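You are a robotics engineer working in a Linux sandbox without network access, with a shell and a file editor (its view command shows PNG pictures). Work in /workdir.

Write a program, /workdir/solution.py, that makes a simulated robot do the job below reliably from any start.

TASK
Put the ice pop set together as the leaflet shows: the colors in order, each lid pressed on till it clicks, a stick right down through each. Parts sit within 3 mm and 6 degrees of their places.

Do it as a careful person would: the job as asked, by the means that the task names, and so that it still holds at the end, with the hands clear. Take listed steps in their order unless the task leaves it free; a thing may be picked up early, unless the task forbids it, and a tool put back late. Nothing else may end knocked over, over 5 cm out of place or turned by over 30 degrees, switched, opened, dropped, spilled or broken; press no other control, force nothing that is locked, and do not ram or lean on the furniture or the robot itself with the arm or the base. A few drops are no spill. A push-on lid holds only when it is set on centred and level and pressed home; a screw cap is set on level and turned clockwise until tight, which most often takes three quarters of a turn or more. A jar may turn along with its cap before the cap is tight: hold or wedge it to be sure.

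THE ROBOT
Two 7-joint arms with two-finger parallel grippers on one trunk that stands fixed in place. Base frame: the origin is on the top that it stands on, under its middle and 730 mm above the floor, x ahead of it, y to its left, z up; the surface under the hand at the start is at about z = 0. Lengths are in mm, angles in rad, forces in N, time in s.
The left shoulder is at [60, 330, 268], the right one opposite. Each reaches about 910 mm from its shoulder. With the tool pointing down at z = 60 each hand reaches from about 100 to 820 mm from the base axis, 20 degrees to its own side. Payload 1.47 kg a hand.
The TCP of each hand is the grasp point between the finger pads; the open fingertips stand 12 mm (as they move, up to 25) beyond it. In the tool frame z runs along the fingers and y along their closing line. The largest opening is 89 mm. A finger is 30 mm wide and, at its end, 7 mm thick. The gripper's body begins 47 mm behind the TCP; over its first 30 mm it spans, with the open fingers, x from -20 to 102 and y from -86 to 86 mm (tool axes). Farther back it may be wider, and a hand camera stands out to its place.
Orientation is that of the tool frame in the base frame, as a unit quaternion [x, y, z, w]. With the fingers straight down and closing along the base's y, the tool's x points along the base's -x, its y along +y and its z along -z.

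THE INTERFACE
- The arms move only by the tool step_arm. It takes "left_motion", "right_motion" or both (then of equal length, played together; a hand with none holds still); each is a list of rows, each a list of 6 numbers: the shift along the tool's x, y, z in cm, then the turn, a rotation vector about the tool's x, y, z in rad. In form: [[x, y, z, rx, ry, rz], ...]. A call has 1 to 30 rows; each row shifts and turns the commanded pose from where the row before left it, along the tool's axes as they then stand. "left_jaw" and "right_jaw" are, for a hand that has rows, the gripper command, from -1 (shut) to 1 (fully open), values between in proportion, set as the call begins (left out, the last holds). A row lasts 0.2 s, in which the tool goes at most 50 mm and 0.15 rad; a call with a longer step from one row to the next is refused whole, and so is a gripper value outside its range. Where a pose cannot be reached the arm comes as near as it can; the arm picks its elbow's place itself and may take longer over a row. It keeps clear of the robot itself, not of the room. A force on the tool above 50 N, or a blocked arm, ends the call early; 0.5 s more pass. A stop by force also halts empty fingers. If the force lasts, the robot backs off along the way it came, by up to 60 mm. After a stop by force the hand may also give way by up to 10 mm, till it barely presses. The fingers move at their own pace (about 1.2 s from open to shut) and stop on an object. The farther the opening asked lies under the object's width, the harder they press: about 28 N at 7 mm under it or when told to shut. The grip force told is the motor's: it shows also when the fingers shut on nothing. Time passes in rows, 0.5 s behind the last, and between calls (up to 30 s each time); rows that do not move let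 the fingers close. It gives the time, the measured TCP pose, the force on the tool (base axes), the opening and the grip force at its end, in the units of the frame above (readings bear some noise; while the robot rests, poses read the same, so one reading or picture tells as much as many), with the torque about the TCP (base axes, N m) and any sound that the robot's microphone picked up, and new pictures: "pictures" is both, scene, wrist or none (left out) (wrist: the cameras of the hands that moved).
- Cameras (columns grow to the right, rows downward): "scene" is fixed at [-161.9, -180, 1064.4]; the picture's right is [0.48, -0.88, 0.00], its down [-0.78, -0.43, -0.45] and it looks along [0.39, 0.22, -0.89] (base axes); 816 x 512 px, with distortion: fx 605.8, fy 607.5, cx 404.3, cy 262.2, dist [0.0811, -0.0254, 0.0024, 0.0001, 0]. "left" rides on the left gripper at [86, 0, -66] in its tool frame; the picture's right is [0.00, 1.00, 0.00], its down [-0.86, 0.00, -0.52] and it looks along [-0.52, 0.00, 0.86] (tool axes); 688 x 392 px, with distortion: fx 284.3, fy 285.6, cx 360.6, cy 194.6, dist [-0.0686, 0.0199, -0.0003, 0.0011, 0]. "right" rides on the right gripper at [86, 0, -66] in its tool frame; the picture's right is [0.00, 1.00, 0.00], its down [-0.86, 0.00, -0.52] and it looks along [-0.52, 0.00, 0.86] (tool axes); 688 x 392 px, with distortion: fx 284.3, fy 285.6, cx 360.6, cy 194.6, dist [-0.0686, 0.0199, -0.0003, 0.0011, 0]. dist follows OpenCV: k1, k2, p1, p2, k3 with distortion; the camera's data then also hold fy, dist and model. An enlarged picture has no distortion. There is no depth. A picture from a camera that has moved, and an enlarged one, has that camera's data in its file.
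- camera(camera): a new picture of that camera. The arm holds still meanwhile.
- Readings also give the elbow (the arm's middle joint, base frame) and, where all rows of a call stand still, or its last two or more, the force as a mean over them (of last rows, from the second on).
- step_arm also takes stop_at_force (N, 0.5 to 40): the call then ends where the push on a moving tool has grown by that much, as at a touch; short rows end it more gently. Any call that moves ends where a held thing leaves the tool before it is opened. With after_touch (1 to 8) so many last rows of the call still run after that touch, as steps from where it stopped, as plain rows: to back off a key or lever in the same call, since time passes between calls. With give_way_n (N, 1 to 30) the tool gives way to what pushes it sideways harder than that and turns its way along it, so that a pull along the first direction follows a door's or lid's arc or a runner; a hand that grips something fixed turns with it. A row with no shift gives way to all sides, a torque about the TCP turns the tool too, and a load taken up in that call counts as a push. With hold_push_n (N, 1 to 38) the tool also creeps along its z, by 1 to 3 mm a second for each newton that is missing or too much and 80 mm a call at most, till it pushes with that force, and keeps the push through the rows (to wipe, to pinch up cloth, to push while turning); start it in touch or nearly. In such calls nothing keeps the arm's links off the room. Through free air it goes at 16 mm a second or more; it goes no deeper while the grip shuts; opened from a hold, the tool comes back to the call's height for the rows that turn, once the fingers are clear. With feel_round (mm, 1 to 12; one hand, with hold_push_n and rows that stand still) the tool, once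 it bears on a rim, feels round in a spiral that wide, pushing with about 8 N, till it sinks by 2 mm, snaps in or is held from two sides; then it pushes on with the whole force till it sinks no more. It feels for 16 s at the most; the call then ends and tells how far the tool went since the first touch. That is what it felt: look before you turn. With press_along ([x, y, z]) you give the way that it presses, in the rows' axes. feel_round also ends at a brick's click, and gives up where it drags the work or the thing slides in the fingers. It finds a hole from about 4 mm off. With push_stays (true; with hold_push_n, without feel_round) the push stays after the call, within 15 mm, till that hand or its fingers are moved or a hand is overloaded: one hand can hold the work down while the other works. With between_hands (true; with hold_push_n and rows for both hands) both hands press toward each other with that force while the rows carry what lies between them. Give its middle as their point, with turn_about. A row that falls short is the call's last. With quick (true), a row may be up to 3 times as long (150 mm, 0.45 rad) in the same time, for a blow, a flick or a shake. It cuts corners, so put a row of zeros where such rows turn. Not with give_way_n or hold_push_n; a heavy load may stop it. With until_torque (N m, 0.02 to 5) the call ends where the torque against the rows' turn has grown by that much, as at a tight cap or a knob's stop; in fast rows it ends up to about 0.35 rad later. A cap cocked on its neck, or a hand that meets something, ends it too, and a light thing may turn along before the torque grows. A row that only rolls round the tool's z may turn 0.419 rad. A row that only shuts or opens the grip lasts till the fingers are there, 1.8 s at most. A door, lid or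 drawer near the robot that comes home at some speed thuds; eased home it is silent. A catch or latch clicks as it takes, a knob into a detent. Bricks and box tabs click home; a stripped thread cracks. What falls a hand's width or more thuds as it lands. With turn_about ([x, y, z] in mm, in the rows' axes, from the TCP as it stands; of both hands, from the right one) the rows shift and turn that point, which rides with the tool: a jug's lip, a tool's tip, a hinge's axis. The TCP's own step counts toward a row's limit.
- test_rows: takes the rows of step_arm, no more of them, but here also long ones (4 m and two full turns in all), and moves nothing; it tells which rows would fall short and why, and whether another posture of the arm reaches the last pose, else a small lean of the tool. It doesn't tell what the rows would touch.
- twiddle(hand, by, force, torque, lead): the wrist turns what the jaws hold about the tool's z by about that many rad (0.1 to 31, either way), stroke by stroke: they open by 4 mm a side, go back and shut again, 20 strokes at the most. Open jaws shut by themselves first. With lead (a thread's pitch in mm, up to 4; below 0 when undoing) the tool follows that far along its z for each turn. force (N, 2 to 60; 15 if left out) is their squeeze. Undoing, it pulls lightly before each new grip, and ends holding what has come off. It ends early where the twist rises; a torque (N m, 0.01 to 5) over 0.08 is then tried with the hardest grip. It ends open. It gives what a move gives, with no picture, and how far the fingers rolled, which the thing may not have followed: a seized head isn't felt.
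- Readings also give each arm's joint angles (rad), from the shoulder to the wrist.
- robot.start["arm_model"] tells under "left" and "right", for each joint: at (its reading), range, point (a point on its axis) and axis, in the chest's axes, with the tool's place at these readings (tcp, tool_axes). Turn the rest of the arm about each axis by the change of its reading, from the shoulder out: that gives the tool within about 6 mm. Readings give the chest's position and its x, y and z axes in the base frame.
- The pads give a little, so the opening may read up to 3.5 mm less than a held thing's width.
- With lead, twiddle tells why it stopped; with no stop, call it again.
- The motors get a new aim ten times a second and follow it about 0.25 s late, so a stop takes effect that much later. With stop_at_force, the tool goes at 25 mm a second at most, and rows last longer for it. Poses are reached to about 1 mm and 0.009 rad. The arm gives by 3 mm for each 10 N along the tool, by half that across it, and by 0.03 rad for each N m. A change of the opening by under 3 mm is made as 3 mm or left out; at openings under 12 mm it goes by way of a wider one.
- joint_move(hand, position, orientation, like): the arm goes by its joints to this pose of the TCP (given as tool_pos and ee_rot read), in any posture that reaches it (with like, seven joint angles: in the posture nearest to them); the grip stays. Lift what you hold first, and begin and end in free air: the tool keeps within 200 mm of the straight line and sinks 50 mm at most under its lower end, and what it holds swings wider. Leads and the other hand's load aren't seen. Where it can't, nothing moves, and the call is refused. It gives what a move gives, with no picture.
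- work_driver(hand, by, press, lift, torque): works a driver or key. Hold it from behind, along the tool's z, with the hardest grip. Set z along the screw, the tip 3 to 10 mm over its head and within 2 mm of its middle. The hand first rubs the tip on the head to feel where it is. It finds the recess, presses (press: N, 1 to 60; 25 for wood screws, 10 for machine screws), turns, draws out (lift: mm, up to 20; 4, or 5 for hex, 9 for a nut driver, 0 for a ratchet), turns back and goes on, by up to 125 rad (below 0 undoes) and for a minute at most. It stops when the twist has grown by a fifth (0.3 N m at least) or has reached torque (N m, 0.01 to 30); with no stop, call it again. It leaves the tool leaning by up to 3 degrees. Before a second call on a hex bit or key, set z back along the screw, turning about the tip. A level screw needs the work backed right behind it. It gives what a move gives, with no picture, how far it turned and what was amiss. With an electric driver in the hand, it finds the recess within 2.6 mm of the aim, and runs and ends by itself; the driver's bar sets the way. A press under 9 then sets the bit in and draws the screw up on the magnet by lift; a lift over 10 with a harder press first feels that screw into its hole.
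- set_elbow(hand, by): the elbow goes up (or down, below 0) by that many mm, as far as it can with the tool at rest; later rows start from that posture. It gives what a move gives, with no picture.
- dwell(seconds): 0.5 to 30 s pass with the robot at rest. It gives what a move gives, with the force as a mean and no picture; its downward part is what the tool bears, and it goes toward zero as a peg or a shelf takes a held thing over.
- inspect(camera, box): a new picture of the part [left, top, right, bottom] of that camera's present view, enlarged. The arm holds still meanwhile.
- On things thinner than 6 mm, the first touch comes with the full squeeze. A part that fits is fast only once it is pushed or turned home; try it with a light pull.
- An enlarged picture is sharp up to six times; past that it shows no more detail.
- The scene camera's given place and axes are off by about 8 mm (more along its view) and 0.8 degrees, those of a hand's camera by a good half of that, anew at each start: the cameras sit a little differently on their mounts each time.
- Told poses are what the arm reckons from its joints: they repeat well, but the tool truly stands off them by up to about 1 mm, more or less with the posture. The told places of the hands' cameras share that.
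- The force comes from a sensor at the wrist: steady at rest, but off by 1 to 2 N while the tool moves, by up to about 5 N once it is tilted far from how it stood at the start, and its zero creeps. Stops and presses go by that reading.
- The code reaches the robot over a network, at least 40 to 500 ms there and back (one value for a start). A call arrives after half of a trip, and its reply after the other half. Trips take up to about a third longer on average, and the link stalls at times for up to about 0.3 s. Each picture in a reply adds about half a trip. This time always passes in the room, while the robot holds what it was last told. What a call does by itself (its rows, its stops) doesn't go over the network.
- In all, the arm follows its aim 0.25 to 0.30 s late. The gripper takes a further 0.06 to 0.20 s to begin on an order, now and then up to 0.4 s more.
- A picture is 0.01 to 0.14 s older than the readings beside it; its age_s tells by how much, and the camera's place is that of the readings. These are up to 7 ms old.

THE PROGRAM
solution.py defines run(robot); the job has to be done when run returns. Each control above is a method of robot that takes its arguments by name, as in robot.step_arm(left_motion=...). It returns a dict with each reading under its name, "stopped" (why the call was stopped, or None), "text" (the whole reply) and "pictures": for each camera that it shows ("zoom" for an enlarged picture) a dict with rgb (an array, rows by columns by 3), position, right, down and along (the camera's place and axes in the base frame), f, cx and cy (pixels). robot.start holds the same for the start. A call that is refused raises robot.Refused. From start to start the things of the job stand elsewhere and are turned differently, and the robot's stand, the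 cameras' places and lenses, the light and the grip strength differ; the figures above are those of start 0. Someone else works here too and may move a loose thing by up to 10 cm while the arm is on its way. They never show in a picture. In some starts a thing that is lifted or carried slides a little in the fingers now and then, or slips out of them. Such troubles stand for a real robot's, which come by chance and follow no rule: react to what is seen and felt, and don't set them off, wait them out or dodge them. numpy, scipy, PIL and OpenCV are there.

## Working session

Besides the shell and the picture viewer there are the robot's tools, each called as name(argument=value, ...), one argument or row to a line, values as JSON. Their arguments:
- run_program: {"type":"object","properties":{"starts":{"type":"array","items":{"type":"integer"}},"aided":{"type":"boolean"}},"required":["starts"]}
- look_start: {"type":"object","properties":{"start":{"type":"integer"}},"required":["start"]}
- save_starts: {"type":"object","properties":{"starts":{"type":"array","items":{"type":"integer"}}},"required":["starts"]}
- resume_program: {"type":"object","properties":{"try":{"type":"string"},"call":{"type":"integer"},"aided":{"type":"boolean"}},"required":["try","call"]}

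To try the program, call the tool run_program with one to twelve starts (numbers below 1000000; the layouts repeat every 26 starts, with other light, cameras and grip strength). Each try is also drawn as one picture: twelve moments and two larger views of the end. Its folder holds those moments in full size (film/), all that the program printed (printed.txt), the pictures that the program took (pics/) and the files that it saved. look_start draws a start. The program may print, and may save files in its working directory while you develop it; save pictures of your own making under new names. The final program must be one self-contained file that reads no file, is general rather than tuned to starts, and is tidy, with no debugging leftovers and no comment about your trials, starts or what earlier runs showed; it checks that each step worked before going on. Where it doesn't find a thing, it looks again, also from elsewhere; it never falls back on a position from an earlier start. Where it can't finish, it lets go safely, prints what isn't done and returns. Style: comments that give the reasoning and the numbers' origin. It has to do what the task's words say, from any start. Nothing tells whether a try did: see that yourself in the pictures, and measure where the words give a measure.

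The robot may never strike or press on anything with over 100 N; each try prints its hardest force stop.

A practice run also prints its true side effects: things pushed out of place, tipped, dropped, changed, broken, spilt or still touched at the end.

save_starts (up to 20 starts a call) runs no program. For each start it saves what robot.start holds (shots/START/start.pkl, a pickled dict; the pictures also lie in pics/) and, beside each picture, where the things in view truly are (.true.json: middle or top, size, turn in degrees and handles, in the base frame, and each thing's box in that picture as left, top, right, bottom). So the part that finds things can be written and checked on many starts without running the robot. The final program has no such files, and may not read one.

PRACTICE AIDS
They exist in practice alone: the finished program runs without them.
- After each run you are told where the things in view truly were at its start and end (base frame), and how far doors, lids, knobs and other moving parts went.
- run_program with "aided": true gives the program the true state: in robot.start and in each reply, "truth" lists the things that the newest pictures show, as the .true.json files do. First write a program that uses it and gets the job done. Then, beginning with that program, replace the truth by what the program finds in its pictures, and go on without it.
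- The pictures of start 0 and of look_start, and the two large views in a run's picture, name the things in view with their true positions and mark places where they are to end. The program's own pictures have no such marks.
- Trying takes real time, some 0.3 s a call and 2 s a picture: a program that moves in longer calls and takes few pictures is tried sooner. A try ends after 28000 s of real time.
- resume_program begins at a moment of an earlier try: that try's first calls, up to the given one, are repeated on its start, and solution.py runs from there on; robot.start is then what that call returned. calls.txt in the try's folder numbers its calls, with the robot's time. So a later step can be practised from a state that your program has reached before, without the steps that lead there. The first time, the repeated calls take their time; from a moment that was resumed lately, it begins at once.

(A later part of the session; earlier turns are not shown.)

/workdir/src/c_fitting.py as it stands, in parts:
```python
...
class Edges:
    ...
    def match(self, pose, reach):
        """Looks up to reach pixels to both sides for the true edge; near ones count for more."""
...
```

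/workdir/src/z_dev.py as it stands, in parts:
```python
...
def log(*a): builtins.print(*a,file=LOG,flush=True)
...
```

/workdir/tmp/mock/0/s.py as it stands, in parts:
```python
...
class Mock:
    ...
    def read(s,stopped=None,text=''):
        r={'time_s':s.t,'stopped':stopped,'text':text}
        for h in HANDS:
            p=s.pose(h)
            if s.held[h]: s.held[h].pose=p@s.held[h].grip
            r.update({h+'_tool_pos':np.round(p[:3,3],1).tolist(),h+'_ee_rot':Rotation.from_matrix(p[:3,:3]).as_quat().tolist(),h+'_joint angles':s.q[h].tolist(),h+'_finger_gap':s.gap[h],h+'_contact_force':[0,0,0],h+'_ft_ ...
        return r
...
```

run_program(
  starts=[10,11,14,15,16,17],
)

```text
start 10: the program ran to its end; ended at 1783 s after 1022 calls; force stops 0; side effects: none; picture: runs/033_start10/film.png
truly, at the start (base frame, mm): drip tray middle [356.0, -145.0, 9.0], turned -91.0 degrees; end stand middle [467.0, -72.0, 41.0], turned 34.0 degrees; end stand middle [120.0, 97.0, 41.0], turned -126.0 degrees; rack plate middle [112.0, -112.0, 5.0], turned -93.0 degrees; red pop mold middle [463.0, 17.0, 40.0], turned -172.0 degrees; wooden stick middle [417.0, -399.0, 73.0], turned -81.0 degrees; orange pop mold middle [451.0, 98.0, 40.0], turned 75.0 degrees; wooden stick middle [422.0, -434.0, 73.0], turned -81.0 degrees; wooden stick middle [428.0, -470.0, 73.0], turned -81.0 degrees; green pop mold middle [492.0, 238.0, 40.0], turned -139.0 degrees; wooden stick middle [433.0, -506.0, 73.0], turned -81.0 degrees; purple pop mold middle [328.0, 185.0, 40.0], turned 156.0 degrees; wooden stick middle [439.0, -541.0, 73.0], turned -81.0 degrees; red mold lid middle [294.0, -384.0, 12.0], turned -92.0 degrees; orange mold lid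 middle [181.0, -540.0, 12.0], turned -89.0 degrees; yellow mold lid middle [309.0, -452.0, 12.0], turned -111.0 degrees
truly, at the end (base frame, mm): drip tray middle [356.0, -145.0, 9.0], turned -91.0 degrees; end stand middle [354.0, -283.0, 45.0], turned 89.0 degrees; end stand middle [357.0, -7.0, 45.0], turned 89.0 degrees; rack plate middle [355.0, -146.0, 77.0], turned 89.0 degrees; red pop mold middle [355.0, -45.0, 60.0], turned 174.0 degrees; wooden stick middle [353.0, -245.0, 92.0], turned -60.0 degrees; orange pop mold middle [355.0, -95.0, 60.0], turned 44.0 degrees; wooden stick middle [354.0, -196.0, 92.0], turned -47.0 degrees; yellow pop mold middle [354.0, -145.0, 60.0], turned 136.0 degrees; wooden stick middle [353.0, -145.0, 92.0], turned -16.0 degrees; green pop mold middle [355.0, -196.0, 60.0], turned 141.0 degrees; wooden stick middle [354.0, -95.0, 92.0], turned -74.0 degrees; purple pop mold middle [353.0, -245.0, 60.0], turned -166.0 degrees; wooden stick middle [355.0, -46.0, 92.0], turned -55.0 degrees; red mold lid middle [355.0, -45.0, 103.0], turned -29.0 degrees; orange mold lid middle [355.0, -95.0, 103.0], turned 4.0 degrees

start 11: the program ran to its end; ended at 1192 s after 889 calls; force stops 0; side effects: none; picture: runs/033_start11/film.png
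truly, at the start (base frame, mm): drip tray middle [238.0, -47.0, 9.0], turned 99.0 degrees; end stand middle [407.0, 264.0, 41.0], turned -60.0 degrees; end stand middle [72.0, 244.0, 41.0], turned 60.0 degrees; rack plate middle [453.0, 35.0, 5.0], turned 90.0 degrees; red pop mold middle [248.0, 224.0, 40.0], turned -77.0 degrees; wooden stick middle [423.0, -306.0, 73.0], turned -97.0 degrees; orange pop mold middle [310.0, 325.0, 40.0], turned -53.0 degrees; wooden stick middle [419.0, -342.0, 73.0], turned -97.0 degrees; yellow pop mold middle [86.0, 92.0, 40.0], turned 169.0 degrees; wooden stick middle [414.0, -377.0, 73.0], turned -97.0 degrees; green pop mold middle [178.0, 354.0, 40.0], turned 112.0 degrees; wooden stick middle [410.0, -413.0, 73.0], turned -97.0 degrees; purple pop mold middle [333.0, 189.0, 40.0], turned 17.0 degrees; wooden stick middle [405.0, -449.0, 73.0], turned -97.0 degrees; red mold lid middle [427.0, -243.0, 12.0], turned -89.0 degrees; orange mold lid middle [329.0, -503.0, 12.0], turned -2.0 degrees
truly, at the end (base frame, mm): drip tray middle [239.0, -47.0, 9.0], turned 99.0 degrees; end stand middle [261.0, -183.0, 45.0], turned -81.0 degrees; end stand middle [217.0, 89.0, 45.0], turned 99.0 degrees; rack plate middle [238.0, -47.0, 77.0], turned 99.0 degrees; wooden stick middle [222.0, 51.0, 92.0], turned -36.0 degrees; orange pop mold middle [246.0, -96.0, 60.0], turned -135.0 degrees; wooden stick middle [230.0, 3.0, 91.0], turned -104.0 degrees; yellow pop mold middle [237.0, -47.0, 60.0], turned -167.0 degrees; wooden stick middle [237.0, -47.0, 92.0], turned -80.0 degrees; green pop mold middle [229.0, 2.0, 60.0], turned 54.0 degrees; wooden stick middle [246.0, -96.0, 92.0], turned -97.0 degrees; purple pop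 mold middle [222.0, 51.0, 60.0], turned 59.0 degrees; wooden stick middle [253.0, -146.0, 92.0], turned -96.0 degrees; red mold lid middle [253.0, -146.0, 103.0], turned -105.0 degrees; orange mold lid middle [246.0, -96.0, 103.0], turned 124.0 degrees; yellow mold lid middle [237.0, -47.0, 103.0], turned 121.0 degrees

start 14: the program ran to its end; ended at 1107 s after 782 calls; force stops 0; side effects: none; picture: runs/033_start14/film.png
truly, at the start (base frame, mm): drip tray middle [303.0, 174.0, 9.0], turned 97.0 degrees; end stand middle [316.0, 400.0, 41.0], turned -141.0 degrees; end stand middle [97.0, 444.0, 41.0], turned 177.0 degrees; rack plate middle [445.0, 130.0, 5.0], turned -96.0 degrees; red pop mold middle [240.0, 544.0, 40.0], turned 123.0 degrees; wooden stick middle [449.0, -71.0, 73.0], turned -99.0 degrees; orange pop mold middle [97.0, 563.0, 40.0], turned 152.0 degrees; wooden stick middle [443.0, -106.0, 73.0], turned -99.0 degrees; yellow pop mold middle [511.0, 418.0, 40.0], turned 121.0 degrees; wooden stick middle [437.0, -142.0, 73.0], turned -99.0 degrees; green pop mold middle [395.0, 586.0, 40.0], turned -123.0 degrees; wooden stick middle [432.0, -177.0, 73.0], turned -99.0 degrees; purple pop mold middle [433.0, 508.0, 40.0], turned -136.0 degrees; wooden stick middle [426.0, -213.0, 73.0], turned -99.0 degrees; red mold lid middle [342.0, -118.0, 12.0], turned -93.0 degrees; orange mold lid middle [115.0, -131.0, 12.0], turned -169.0 degrees
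truly, at the end (base frame, mm): drip tray middle [303.0, 173.0, 9.0], turned 97.0 degrees; end stand middle [319.0, 36.0, 45.0], turned 97.0 degrees; end stand middle [287.0, 310.0, 45.0], turned 97.0 degrees; rack plate middle [303.0, 173.0, 77.0], turned -83.0 degrees; red pop mold middle [314.0, 74.0, 60.0], turned 24.0 degrees; wooden stick middle [290.0, 273.0, 92.0], turned -73.0 degrees; orange pop mold middle [309.0, 124.0, 60.0], turned 38.0 degrees; wooden stick middle [297.0, 222.0, 92.0], turned -98.0 degrees; yellow pop mold middle [304.0, 174.0, 60.0], turned 72.0 degrees; wooden stick middle [304.0, 173.0, 92.0], turned -101.0 degrees; green pop mold middle [297.0, 223.0, 60.0], turned 173.0 degrees; wooden stick middle [309.0, 123.0, 92.0], turned -97.0 degrees; purple pop mold middle [290.0, 272.0, 60.0], turned 171.0 degrees; wooden stick middle [314.0, 73.0, 92.0], turned -98.0 degrees; red mold lid middle [314.0, 74.0, 103.0], turned -61.0 degrees; orange mold lid middle [309.0, 124.0, 103.0], turned -88.0 degrees

start 15: the program ran to its end; ended at 1122 s after 750 calls; force stops 0; side effects: none; picture: runs/033_start15/film.png
truly, at the start (base frame, mm): drip tray middle [293.0, 56.0, 9.0], turned -84.0 degrees; end stand middle [165.0, 3.0, 41.0], turned -164.0 degrees; end stand middle [500.0, 355.0, 41.0], turned 26.0 degrees; rack plate middle [434.0, 108.0, 5.0], turned 86.0 degrees; red pop mold middle [161.0, 226.0, 40.0], turned -175.0 degrees; wooden stick middle [466.0, -106.0, 73.0], turned -106.0 degrees; orange pop mold middle [91.0, 456.0, 40.0], turned -168.0 degrees; wooden stick middle [456.0, -141.0, 73.0], turned -106.0 degrees; yellow pop mold middle [369.0, 339.0, 40.0], turned 84.0 degrees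; wooden stick middle [446.0, -175.0, 73.0], turned -106.0 degrees; green pop mold middle [296.0, 271.0, 40.0], turned 89.0 degrees; wooden stick middle [436.0, -210.0, 73.0], turned -106.0 degrees; purple pop mold middle [385.0, 469.0, 40.0], turned 156.0 degrees; wooden stick middle [426.0, -244.0, 73.0], turned -106.0 degrees; red mold lid middle [305.0, -221.0, 12.0], turned -68.0 degrees; yellow mold lid middle [329.0, -314.0, 12.0], turned -95.0 degrees
truly, at the end (base frame, mm): drip tray middle [294.0, 56.0, 9.0], turned -85.0 degrees; end stand middle [307.0, -81.0, 45.0], turned -85.0 degrees; end stand middle [281.0, 193.0, 45.0], turned -85.0 degrees; rack plate middle [294.0, 56.0, 77.0], turned 95.0 degrees; red pop mold middle [284.0, 156.0, 60.0], turned -155.0 degrees; wooden stick middle [303.0, -44.0, 92.0], turned -114.0 degrees; orange pop mold middle [289.0, 106.0, 60.0], turned 31.0 degrees; wooden stick middle [298.0, 7.0, 91.0], turned -115.0 degrees; yellow pop mold middle [295.0, 57.0, 60.0], turned 28.0 degrees; wooden stick middle [294.0, 56.0, 92.0], turned -114.0 degrees; green pop mold middle [299.0, 6.0, 60.0], turned 111.0 degrees; wooden stick middle [288.0, 106.0, 92.0], turned -114.0 degrees; purple pop mold middle [303.0, -44.0, 60.0], turned 42.0 degrees; wooden stick middle [283.0, 156.0, 92.0], turned -114.0 degrees; red mold lid middle [284.0, 156.0, 103.0], turned -62.0 degrees; orange mold lid middle [289.0, 106.0, 103.0], turned -142.0 degrees

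start 16: the program ran to its end; ended at 1119 s after 782 calls; force stops 0; side effects: none; picture: runs/033_start16/film.png
truly, at the start (base frame, mm): drip tray middle [297.0, 119.0, 9.0], turned -101.0 degrees; end stand middle [346.0, 355.0, 41.0], turned -44.0 degrees; end stand middle [553.0, 415.0, 41.0], turned -17.0 degrees; rack plate middle [420.0, 160.0, 5.0], turned -90.0 degrees; red pop mold middle [244.0, 465.0, 40.0], turned 102.0 degrees; wooden stick middle [381.0, -95.0, 73.0], turned -91.0 degrees; orange pop mold middle [169.0, 242.0, 40.0], turned -170.0 degrees; wooden stick middle [380.0, -131.0, 73.0], turned -91.0 degrees; yellow pop mold middle [176.0, 585.0, 40.0], turned -122.0 degrees; wooden stick middle [380.0, -167.0, 73.0], turned -91.0 degrees; green pop mold middle [494.0, 142.0, 40.0], turned -99.0 degrees; wooden stick middle [380.0, -203.0, 73.0], turned -91.0 degrees; purple pop mold middle [433.0, 417.0, 40.0], turned -27.0 degrees; wooden stick middle [379.0, -239.0, 73.0], turned -91.0 degrees; red mold lid middle [281.0, -98.0, 12.0], turned -111.0 degrees; green mold lid middle [129.0, 44.0, 12.0], turned -102.0 degrees
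truly, at the end (base frame, mm): drip tray middle [296.0, 118.0, 9.0], turned -101.0 degrees; end stand middle [270.0, -17.0, 45.0], turned -101.0 degrees; end stand middle [322.0, 254.0, 45.0], turned -101.0 degrees; rack plate middle [296.0, 118.0, 77.0], turned -101.0 degrees; red pop mold middle [314.0, 217.0, 60.0], turned -48.0 degrees; wooden stick middle [276.0, 20.0, 92.0], turned -87.0 degrees; orange pop mold middle [304.0, 167.0, 60.0], turned 150.0 degrees; wooden stick middle [286.0, 70.0, 92.0], turned -44.0 degrees; yellow pop mold middle [296.0, 119.0, 60.0], turned 108.0 degrees; wooden stick middle [295.0, 119.0, 92.0], turned -42.0 degrees; green pop mold middle [286.0, 70.0, 60.0], turned -66.0 degrees; wooden stick middle [304.0, 167.0, 92.0], turned -26.0 degrees; purple pop mold middle [277.0, 19.0, 60.0], turned -144.0 degrees; wooden stick middle [314.0, 216.0, 92.0], turned -116.0 degrees; red mold lid middle [314.0, 217.0, 103.0], turned -84.0 degrees; orange mold lid middle [304.0, 167.0, 103.0], turned -166.0 degrees

start 17: the program ran to its end; ended at 681 s after 361 calls; force stops 0; side effects: pop plate is still touched; picture: runs/033_start17/film.png
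truly, at the start (base frame, mm): drip tray middle [303.0, -24.0, 9.0], turned -86.0 degrees; end stand middle [472.0, 229.0, 41.0], turned -130.0 degrees; rack plate middle [464.0, -19.0, 5.0], turned -85.0 degrees; red pop mold middle [344.0, 420.0, 40.0], turned -61.0 degrees; wooden stick middle [492.0, -218.0, 73.0], turned -112.0 degrees; orange pop mold middle [186.0, -18.0, 40.0], turned -51.0 degrees; wooden stick middle [478.0, -251.0, 73.0], turned -112.0 degrees; yellow pop mold middle [269.0, 192.0, 40.0], turned 109.0 degrees; wooden stick middle [465.0, -285.0, 73.0], turned -112.0 degrees; wooden stick middle [451.0, -318.0, 73.0], turned -112.0 degrees; purple pop mold middle [165.0, 179.0, 40.0], turned 78.0 degrees; wooden stick middle [438.0, -351.0, 73.0], turned -112.0 degrees; red mold lid middle [303.0, -309.0, 12.0], turned -86.0 degrees; yellow mold lid middle [200.0, -287.0, 12.0], turned -81.0 degrees; green mold lid middle [180.0, -224.0, 12.0], turned 0.0 degrees; purple mold lid middle [171.0, -358.0, 12.0], turned 84.0 degrees
truly, at the end (base frame, mm): drip tray middle [303.0, -24.0, 9.0], turned -86.0 degrees; end stand middle [293.0, 114.0, 45.0], turned 94.0 degrees; end stand middle [314.0, -161.0, 45.0], turned -85.0 degrees; rack plate middle [366.0, 51.0, 173.0], turned -86.0 degrees; red pop mold middle [344.0, 420.0, 40.0], turned -61.0 degrees; wooden stick middle [492.0, -218.0, 73.0], turned -112.0 degrees; orange pop mold middle [186.0, -18.0, 40.0], turned -51.0 degrees; wooden stick middle [478.0, -251.0, 73.0], turned -112.0 degrees; yellow pop mold middle [269.0, 192.0, 40.0], turned 109.0 degrees; wooden stick middle [465.0, -285.0, 73.0], turned -112.0 degrees; green pop mold middle [258.0, 342.0, 40.0], turned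 104.0 degrees; wooden stick middle [451.0, -318.0, 73.0], turned -112.0 degrees; purple pop mold middle [165.0, 179.0, 40.0], turned 78.0 degrees; wooden stick middle [438.0, -351.0, 73.0], turned -112.0 degrees; red mold lid middle [303.0, -309.0, 12.0], turned -86.0 degrees; yellow mold lid middle [200.0, -287.0, 12.0], turned -81.0 degrees
plan)
    ~~~~~~~~~^^^^^^^^^^^^
  File "solution.py", line 2152, in move
    self.put_aside(arm)
    ~~~~~~~~~~~~~~^^^^^
  File "solution.py", line 2090, in put_aside
    raise Trouble(f"there is no place to set the {part.name} down")
<run_path>.Trouble: there is no place to set the rack plate down
```

```bash
cd /workdir; python tmp/sm.py 033; cat tmp/seg.sh
```

```text
033_start10:  cal:plate 4 0.98 cal:plate 4 0.95 survey#65 a> a> rP< rM< oM< yM> gM< pM> rL> oL> yL> gL>-30~ gL< pL>-30~ pL> i> i> [#697 stick misfit] [#764 stick misfit] [#772 stick does not lie in hand as it should]! i< [#797 stick missing] i>45 i> i> i>
  SEEN right [1.52, -1.46] [-0.53, -0.88] [2.23, -0.21] [0.93, 0.28] [2.27, 0.96] [4.0, 4.0, 4.0, 3.95, 3.99]
  NUDGE red lid right [1.48, 1.5, -0.0] left [0.39, 0.09, -0.0] force [-0.3, -0.2, -0.1]
  NUDGE yellow lid right [0.24, 2.22, -0.0] left [-0.29, -0.17, -0.2] force [-0.4, -0.3, 0.3]
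  NUDGE purple lid right [-0.93, 2.28, 0.0] left [0.49, -0.12, 0.1] force [-0.7, -0.8, 0.5]
  SEEN right [0.04, -1.39] [-0.59, -1.02] [-0.28, -1.07] [0.73, 0.22] [-0.42, -1.0] [4.0, 4.0, 4.0, 4.0, 3.86]
  low: id stand 0.41/0.37; id stand 0.41/0.37
   t 1750.2 cpu 79
033_start11:  cal:plate 4 0.99 cal:plate 4 0.99 survey#63 a< a>-45~ a< rP> rM> oM<-15 yM> gM<-30 pM< [#317 purple mold missing] pM> rL< oL> yL>-30~ yL< [#513 yellow lid misfit] gL<-15~! gL< [#594 green lid misfit] pL> i> i> i> i> i>
  SEEN right [0.14, -0.64] [0.3, -2.14] [0.39, -1.93] [-0.92, -2.09] [-0.45, -0.25] [4.0, 4.0, 3.94, 4.0, 3.98]
  NUDGE orange lid right [-2.06, -0.65, 0.0] left [-0.57, -0.15, -0.3] force [0.0, 0.5, 0.2]
  NUDGE yellow lid right [-1.84, -0.7, 0.0] left [0.14, -0.22, -0.3] force [1.3, 0.4, 0.1]
  NUDGE green lid right [-2.21, 0.56, 0.0] left [-0.24, -0.2, -0.1] force [-0.2, 0.2, 0.3]
  SEEN right [0.19, 1.15] [0.21, 0.51] [-0.2, 1.55] [-0.16, 1.35] [-0.61, 0.9] [4.0, 3.99, 4.0, 3.93, 3.99]
  low: #603 green lid 0.54
   t 1167.6 cpu 80
033_start14:  cal:plate 4 0.99 cal:plate 4 0.98 survey#63 a< oM<-15~ a<-30 rP> [#157 rack plate missing] rP> rM< oM< yM< gM< pM< rL< oL< yL< gL> pL> i> i> i> i> i<
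  SEEN left [-1.08, 0.8] [-1.79, 0.55] [-2.31, 1.18] [-2.3, 0.16] [-2.16, -0.73] [4.0, 4.0, 3.92, 3.83, 4.0]
  NUDGE orange lid left [0.34, 1.84, 0.0] left [0.38, 0.03, -0.2] force [-0.6, 0.4, 0.4]
  NUDGE yellow lid left [0.9, 2.43, 0.0] left [-0.3, -0.08, 0.0] force [0.4, 0.9, 2.6]
  NUDGE green lid left [-0.11, 2.31, 0.0] left [0.11, -0.31, 0.0] force [-0.3, 1.0, 0.3]
  NUDGE purple lid left [-0.97, 2.06, 0.0] left [-0.08, 0.15, -0.1] force [0.1, 0.8, 0.5]
  SEEN left [-0.59, 0.68] [-0.07, -0.23] [0.36, -1.17] [0.43, 0.15] [0.41, 1.52] [4.0, 3.75, 4.0, 4.0, 4.0]
  low: id stand 0.42/0.47; id stand 0.42/0.50; #233 red mold 0.44; #233 red mold 0.45
   t 1078.0 cpu 72
033_start15:  cal:plate 4 0.97 cal:plate 4 0.98 survey#65 a< a< rP> rM<-30 oM<-30 yM< gM> pM< rL< oL>-30~ oL< yL< gL< pL>-30~ pL< i> i> i> i> i<
  SEEN left [-1.52, -0.41] [-1.07, -0.14] [-0.43, 1.08] [1.38, -1.39] [-1.06, -0.31] [4.0, 4.0, 4.0, 4.0, 4.0]
  NUDGE green lid left [1.27, 1.49, 0.0] left [-0.35, -0.0, -0.1] force [0.1, -0.4, 0.2]
  SEEN left [-1.1, -0.37] [-0.14, -0.08] [-0.8, 1.19] [-0.05, -0.24] [0.33, -0.33] [4.0, 3.81, 4.0, 4.0, 4.0]
  low: #472 green lid 0.40; #472 green lid 0.49; #472 green lid 0.43
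   t 1095.5 cpu 71
033_start16:  cal:plate 4 0.97 cal:plate 4 0.97 survey#65 a< a< gM>~ rP> rM<-15 [#193 red mold missing] rM<-30 oM<-30 yM< gM> pM< rL> oL>-30~ oL> yL< gL> pL< i> i< i< i< i<
  SEEN left [0.37, -0.26] [0.64, -0.62] [1.49, 1.55] [-0.28, -0.43] [1.13, -0.04] [3.0, 4.0, 4.0, 3.97, 3.99]
  NUDGE yellow lid left [-1.24, 1.76, -0.0] left [0.08, -0.13, 0.0] force [0.2, 0.7, -0.2]
  SEEN left [0.42, -0.33] [0.7, -0.71] [-0.02, -0.2] [-0.19, -0.55] [1.15, -0.21] [4.0, 4.0, 3.86, 3.95, 4.0]
  low: id yellow mold 0.49/0.53
   t 1090.0 cpu 76
033_start17:  cal:plate 4 1.00 cal:plate 4 1.00 survey#70 a<30! [#96 stand misfit] [#108 stand misfit] [#121 stand misfit] a< [#153 left hand did not get to [293. 113.  90.]] a> a< rP> [#245 rack plate DROP] rP> [#276 rack plate missing] rP> [#303 rack plate missing] rP> [#329 rack plate missing] rP> [#360 rack plate does not lie in hand as it should]
  END #361 <run_path>.Trouble: the rack plate does not lie in the hand as it should
  END #361 <run_path>.Trouble: there is no place to set the rack plate down
  low: id stand 0.49/0.53; #82 stand 0.39; #269 rack plate 0.40; #272 rack plate 0.43; #276 rack plate 0.36; #298 rack plate 0.41; #303 rack plate 0.33; #325 rack plate 0.40; #329 rack plate 0.33; #351 rack plate 0.42; #355 rack plate 0.44; #360 rack plate 0.26; #360 rack plate 0.37; #360 rack plate 0.27
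   t 646.3 cpu 72
#!/bin/bash
# seg.sh RUN FROM TO : compact log between call numbers
awk -v a=$2 -v b=$3 '/^   #[0-9]+/{n=substr($1,2)+0} n>=a&&n<=b' /workdir/runs/$1/log.txt | grep -v "inspect\|test_rows every\|CHECKPOINT" | sed -E "s/\{.*\}//; s/ q \[[^]]*\]/$Q/; s/stopped in row.*force/STOP/; s/ t=[0-9.]+//; s/-0\.0/0/g; s/\.0([] ,])/\1/g; s/, / /g; s/^ +//; s/ +$//" | awk '/^fit picture/{printf " <%s>",$3;next}{printf "\n%s",$0}' | cut -c1-${W:-150}; echo
```

```bash
cd /workdir && W=170 tmp/seg.sh 033_start17 70 160
```

```text
#70 camera left
identify stand 0.49 0.53 [149 404.2 0 74 0 0]
PLAN stand left tilt 30 width 12 cost 56.10  [151.5 403.5 71.1 164 -30 -180] [293.6 113.4 75.1 -175.3 -30 180]
#71 step_ l [406.5 529.8 375.3] F [0.4 -1.4 0.2] gap 28.1
vantage stand [-50 0 0] 0.78 28.11
#72 joint l [199.2 389.7 146.8] F [0 0 -0.4] gap 28.1
measure stand share 0.94 pose [148.1 405.6 0 74.9 0 0] change [1.1 1.2 0 0.9 0 0] <1>
#75 joint l [150.3 405.2 146.5] F [0.4 0.2 -0.4] gap 28.1
#77 step_ l [151 404.4 117.4] F [-0.1 0.4 -0.2] gap 28.1
measure stand share 0.92 pose [148.4 405.8 0 75.1 0 0] change [0.2 -0.2 0 0.2 0 0] <2>
#79 step_ l [151 405.3 71.5] F [0 0.3 -0.4] gap 28.1
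#80 step_ l [151.1 405.3 71.5] F [0.1 0.1 -0.2] gap 12.2
#81 step_ l [151.2 405.8 172.4] F [-0.1 0.4 -0.6] gap 12.2
measure stand share 0.72 pose [148.2 406.7 101.1 75 0.3 0.3] change [0.3 0.4 -0.1 0.3 0.3 0.2] <3>
measure stand share 0.73 pose [148 406.8 101.8 74.9 0.3 0.3] change [0.8 0.4 -0.6 0.3 0.3 0.2] <4>
measure stand share 0.39 pose [152.4 405.6 100.5 74.8 0.4 -2.4] change [-1.7 0.5 -0.5 0.5 -2.4 0.2] <5>
vantage tray [0 -70 0] 0.75 14.72
#83 REFUSED joint_move  it found no way there; nothing moved
#85 joint l [315.5 283.9 281.1] F [0.1 -0.8 -0.8] gap 12.2
#86 joint l [344 217.6 232.6] F [0.5 -0.7 -0.5] gap 12.2
#87 joint l [287.9 183 171.2] F [0.4 0.5 -0.4] gap 12.2
measure tray share 0.98 pose [303.7 -22.7 -0.1 -85.3 0 0] change [-1.6 1.5 -0.1 0 0 0] <6>
#90 joint l [295.1 114.8 171.1] F [-0.1 0.1 -0.8] gap 12.2
#92 step_ l [295.3 114.7 107.7] F [0.3 0 -0.4] gap 12.2
measure stand share 0.63 pose [292.4 115.1 36.4 94.6 -0.1 -1] change [0.8 0.1 0.5 0 -0.8 -0.1] <7>
measure stand share 0.75 pose [292.6 115.2 37.5 94.7 0 -3.6] change [3.3 0.2 0.7 -0.1 -3.5 0] <8>
measure stand share 0.85 pose [291.8 115.1 45.1 94.8 -0.2 -3.5] change [7.7 0 -5.5 -0.3 -3.4 -0.1] <9>
#94 step_ l [299.5 115.3 84.9] F [0 -0.3 -0.5] gap 12.2
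#95 step_ l [299.6 115.2 76.4] F [-0.2 0.1 0.8] gap 12.2  STOP on the tool changed by as much as w
#96 step_ l [299.7 115.2 76.4] F [-0.5 0.4 1] gap 12.2  STOP on the tool changed by as much as w
touch stand off [0.05 0.18 10.08]
TROUBLE in place the stand does not go into its place
#97 step_ l [298.8 114.9 162.6] F [-0.1 0 -0.5] gap 12.2
vantage tray [0 -70 0] 0.75 22.27
#98 joint l [287.5 183.2 170.7] F [0.3 0.2 -0.7] gap 12.2
measure tray share 1.00 pose [303.4 -22.8 0 -85.3 0 0] change [0.1 -0.3 0 0 0 0] <10>
#101 joint l [300.1 114.4 162.7] F [0.1 0.1 -0.3] gap 12.2
#103 step_ l [298.6 114.7 97.9] F [0.3 0.4 -0.2] gap 12.2
#104 step_ l [299.5 115.6 98.6] F [0.1 0.3 -0.6] gap 12.2
measure stand share 0.83 pose [292.2 115.6 36.4 94.8 -0.2 0] change [0 0 -0.1 -0.2 0 0] <11>
#106 step_ l [298.9 115 84.6] F [0 1.1 -0.7] gap 12.2
#107 step_ l [299.1 114.9 76.5] F [-0.5 0.7 1.2] gap 12.2  STOP on the tool changed by as much as w
#108 step_ l [299.1 114.9 76.5] F [-0.2 0.7 1.5] gap 12.2  STOP on the tool changed by as much as w
touch stand off [-0.19 03 10.28]
TROUBLE in place the stand does not go into its place
#109 step_ l [299.3 114.7 162.3] F [-0.1 0.2 -0.2] gap 12.2
vantage tray [0 -70 0] 0.75 22.39
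#110 joint l [287.4 184.1 170.9] F [0.4 0.4 -0.4] gap 12.2
measure tray share 1.00 pose [303.3 -22.9 -0.1 -85.2 0 0] change [0.2 -0.2 -0.1 0.1 0 0] <12>
#113 joint l [299.4 114.1 162] F [0 0 -0.3] gap 12.2
#115 step_ l [298.4 115.4 98.4] F [0.3 0.1 -0.5] gap 12.2
#116 step_ l [299.8 114.8 98.3] F [0.1 -0.2 -0.5] gap 12.2
measure stand share 0.83 pose [291.7 115.3 36.2 94.5 -0.2 0.2] change [0.5 0.5 0.2 0 0 -0.1] <13>
#118 step_ l [298.5 114.6 84.9] F [0.1 0.5 -0.6] gap 12.2
#119 step_ l [300.3 114.5 85.1] F [-0.9 1.1 -0.4] gap 12.2
#120 step_ l [300.4 114.6 76.7] F [-0.4 0.5 0.9] gap 12.2  STOP on the tool changed by as much as w
#121 step_ l [300.4 114.4 76.6] F [-0.1 0.7 0.1] gap 12.2  STOP on the tool changed by as much as w
touch stand off [0.77 0.02 10.51]
TROUBLE the stand does not go into its place
#122 step_ l [300 113.4 222.2] F [0.5 0.2 -0.6] gap 12.2
#123 joint l [117.5 -121 162.1] F [0.4 0.7 -0.8] gap 12.2
#124 step_ l [118.5 -121.4 72.4] F [0.3 0.4 0.6] gap 12.2  STOP on the tool changed by as much as
#125 step_ l [118.6 -121.6 72.4] F [0.5 0.8 0.8] gap 12.2  STOP on the tool changed by as much as w
#126 step_ l [118.6 -121.6 72.3] F [0.1 0.3 0] gap 31.9
#127 step_ l [118.4 -122 155.8] F [0.3 0.3 -0.5] gap 31.9
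#128 step_ l [118.4 -122 155.7] F [0.3 0.3 -0.3] gap 31.9
#129 step_ l [118.4 -122 155.7] F [0.3 0.4 -0.3] gap 31.9
PLAN stand left tilt 0 width 12 cost 0.20  [110.7 -120.7 77.2 180 0.2 -179.9] [291.7 114.6 70.9 -175.2 0 180]
#130 step_ l [118.6 -121.7 156.8] F [0.2 0.1 -0.2] gap 28.1
vantage stand [0 0 0] 0.85 31.05
#131 joint r [220.4 -606.9 559.5] F [-0.3 0.2 -0.3] gap 9.9
#132 joint l [119.2 -122.1 217.4] F [0.6 0.3 -0.3] gap 28.1
#133 joint l [110.5 -121 153] F [0.1 -0.7 0.2] gap 28.1
measure stand share 0.79 pose [110.3 -121.2 10.2 88.9 0.1 -0.2] change [-0.5 0.7 0 -1.1 0 0] <14>
#136 joint l [109.6 -120.6 153.2] F [0.1 -0.8 0] gap 28.1
#138 step_ l [110.7 -121.7 123.8] F [0.2 -0.6 -0.3] gap 28.1
#139 step_ l [110.2 -121.2 122.8] F [0.5 -0.7 -0.3] gap 28.1
measure stand share 0.75 pose [109.9 -121.3 10.2 89 0.1 -0.2] change [0 0.3 -0.1 0.2 0 0] <15>
#141 step_ l [109 -121.2 76.8] F [0.1 -0.5 0] gap 28.1
#142 step_ l [108.9 -121.2 77] F [0.2 -0.7 -0.2] gap 12.2
#143 step_ l [109.2 -121.2 176.9] F [-0.1 -0.7 -0.1] gap 12.2
measure stand share 0.87 pose [109.4 -120.6 109.8 89.1 0 -0.1] change [0.8 0.6 0.3 0 0.1 -0.1] <16>
vantage tray [-50 0 0] 0.78 14.79
#145 joint l [341.7 117.9 226.9] F [0.2 -0.8 -0.3] gap 12.2
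#146 joint l [341.8 118.7 167.8] F [0.5 -0.7 -0.3] gap 12.2
measure tray share 1.00 pose [304.3 -23.4 0.1 -85.5 0 0] change [0.5 1.7 0.1 -0.3 0 0] <17>
#149 joint l [293.6 113.8 167.1] F [0.3 -0.6 -0.5] gap 12.2
#151 step_ l [293.6 113.7 103.2] F [0.3 -0.6 -0.5] gap 12.2
measure stand share 0.80 pose [294.6 114.5 36.4 94.3 0 -0.5] change [-0.5 0.2 -0.2 0 -0.3 -0.1] <18>
measure stand share 0.82 pose [296.7 114.3 32 94.7 0.1 -2.2] change [-1 -0.1 4.2 -0.4 -1.9 0] <19>
measure stand share 0.80 pose [297.3 114.3 30.9 94.6 0.1 -1.6] change [-2.1 -0.1 5.3 -0.3 -1.4 0] <20>
#153 step_ l [294.5 112.1 94.7] F [-0.1 -0.1 8.5] gap 12.2
TROUBLE the left hand did not get to [293. 113.  90.]
#154 step_ l [294.4 112.9 222.4] F [0.8 -0.8 -0.3] gap 12.2
#155 joint l [346 240.1 176.9] F [0.5 -0.5 -0.1] gap 0  stopped (left hand): the held thing left the tool; the commanded pose is no ['heard: thud']
#156 step_ l [345.9 240 176.7] F [0.5 -0.5 -0.2] gap 9.9
#157 step_ l [345.9 240 176.7] F [0.5 -0.5 0] gap 9.9
#158 joint l [243.3 146 375.2] F [0.9 -0.9 -0.8] gap 9.9
#160 camera left
```

View /workdir/runs/033_start17/film.png

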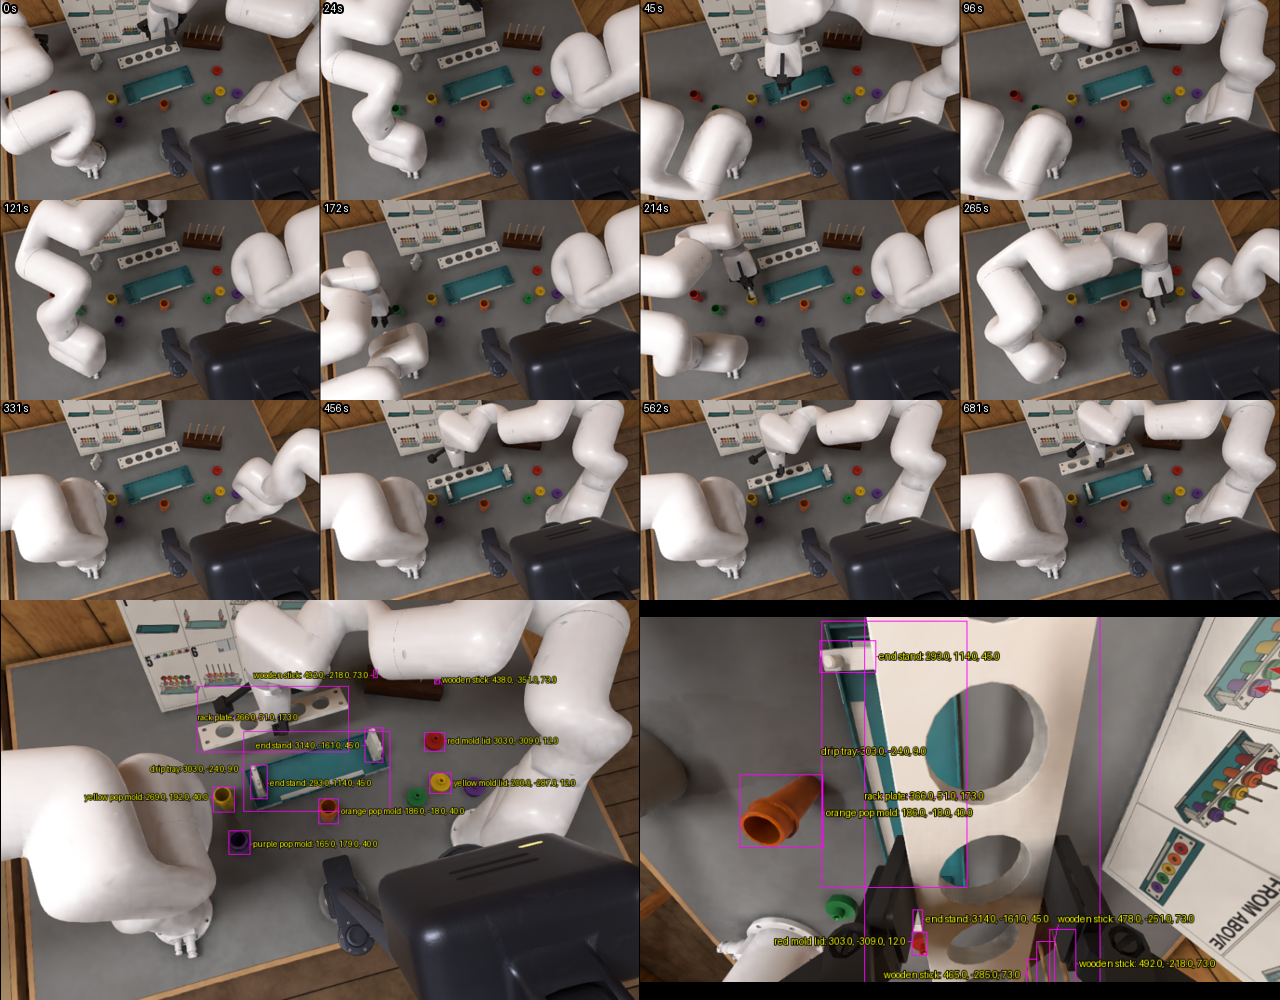

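```bash
cd /workdir && cat > tmp/fs.py <<'E'
import sys,cv2,numpy as np
run=sys.argv[1]; ims=[cv2.imread(f'/workdir/runs/{run}/fits/{int(n):03d}.jpg') for n in sys.argv[2:]]
cols=2 if len(ims)<=6 else 3
W=1376//cols; ims=[cv2.resize(i,(W,int(W*392/688)),interpolation=cv2.INTER_AREA) for i in ims]
while len(ims)%cols: ims.append(ims[0]*0)
cv2.imwrite('/workdir/tmp/a.png',np.vstack([np.hstack(ims[i:i+cols]) for i in range(0,len(ims),cols)]))
E
python tmp/fs.py 033_start17 3 7 9 11 16 18
```

```text
(no output)
```

View /workdir/tmp/a.png

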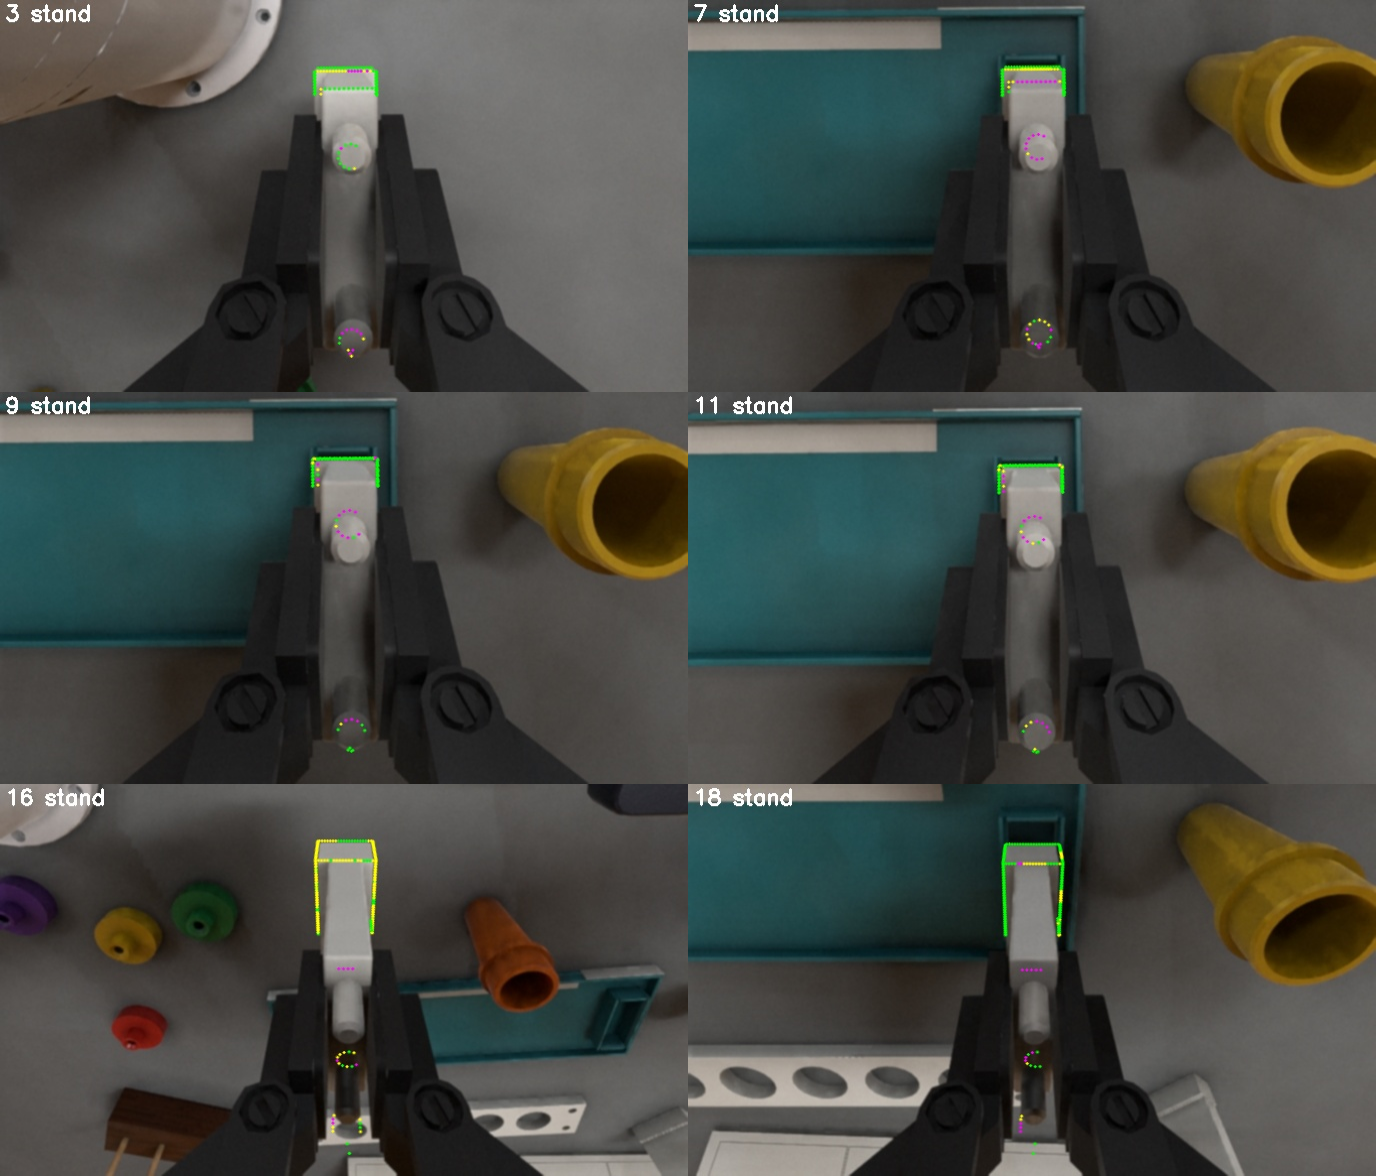

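```bash
cd /workdir && cat > tmp/wide.py <<'E'
import sys,glob,re
for d in sorted(sum((glob.glob('/workdir/runs/%s*'%a) for a in sys.argv[1:]),[])):
    try: L=[l for l in open(d+'/log.txt').read().split('\n')]
    except: continue
    n=0; grp=[]; out=[]
    for i,l in enumerate(L):
        m=re.match(r'measure (.*) share (\S+) pose .* change (.*)',l)
        if m: grp.append((m.group(1),float(m.group(2)),eval(m.group(3)),L[i+1].split()[-1])); continue
        if 'fit picture' in l: continue
        if len(grp)>1:
            best,need=None,.4
            for k,g in enumerate(grp):
                if g[1]>need: best,need=k,g[1]+.18
            if best!=0:
                nxt=next((x for x in L[i:] if x.startswith(('touch','TROUBLE'))),'')
                out.append('  #%d <%s> %s %s -> %s %s | %s'%(n,grp[0][3],grp[0][0],[g[1] for g in grp],best,grp[best][2] if best else '',nxt[:50].split('off')[-1]))
        grp=[]
        m=re.match(r'   #(\d+)',l)
        if m: n=int(m.group(1))
    if out: print(d.split('/')[-1]); print('\n'.join(out))
E
python tmp/wide.py 026 027 028 029 030 033 | cut -c1-170
```

```text
027_start3
  #218 <31> orange mold [0.73, 0.93] -> 1 [0.3, 0.8, -0.5, -0.0, -0.0, 0.1] |  [0.22, -0.04, 1.57]
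033_start10
  #772 <117> stick [0.0, 0.0, 0.0] -> None  | TROUBLE the stick does not lie in the hand as it s
033_start15
  #472 <87> green lid [0.4, 0.49, 0.43] -> 1 [1.4, 0.4, 1.3, -0.0, 0.3, -0.0] |  [0.44, -0.7, 0.96]
033_start17
  #93 <7> stand [0.63, 0.75, 0.85] -> 2 [7.7, -0.0, -5.5, -0.3, -3.4, -0.1] |  [0.05, 0.18, 10.08]
  #360 <45> rack plate [0.26, 0.37, 0.27] -> None  | TROUBLE the rack plate does not lie in the hand as
```

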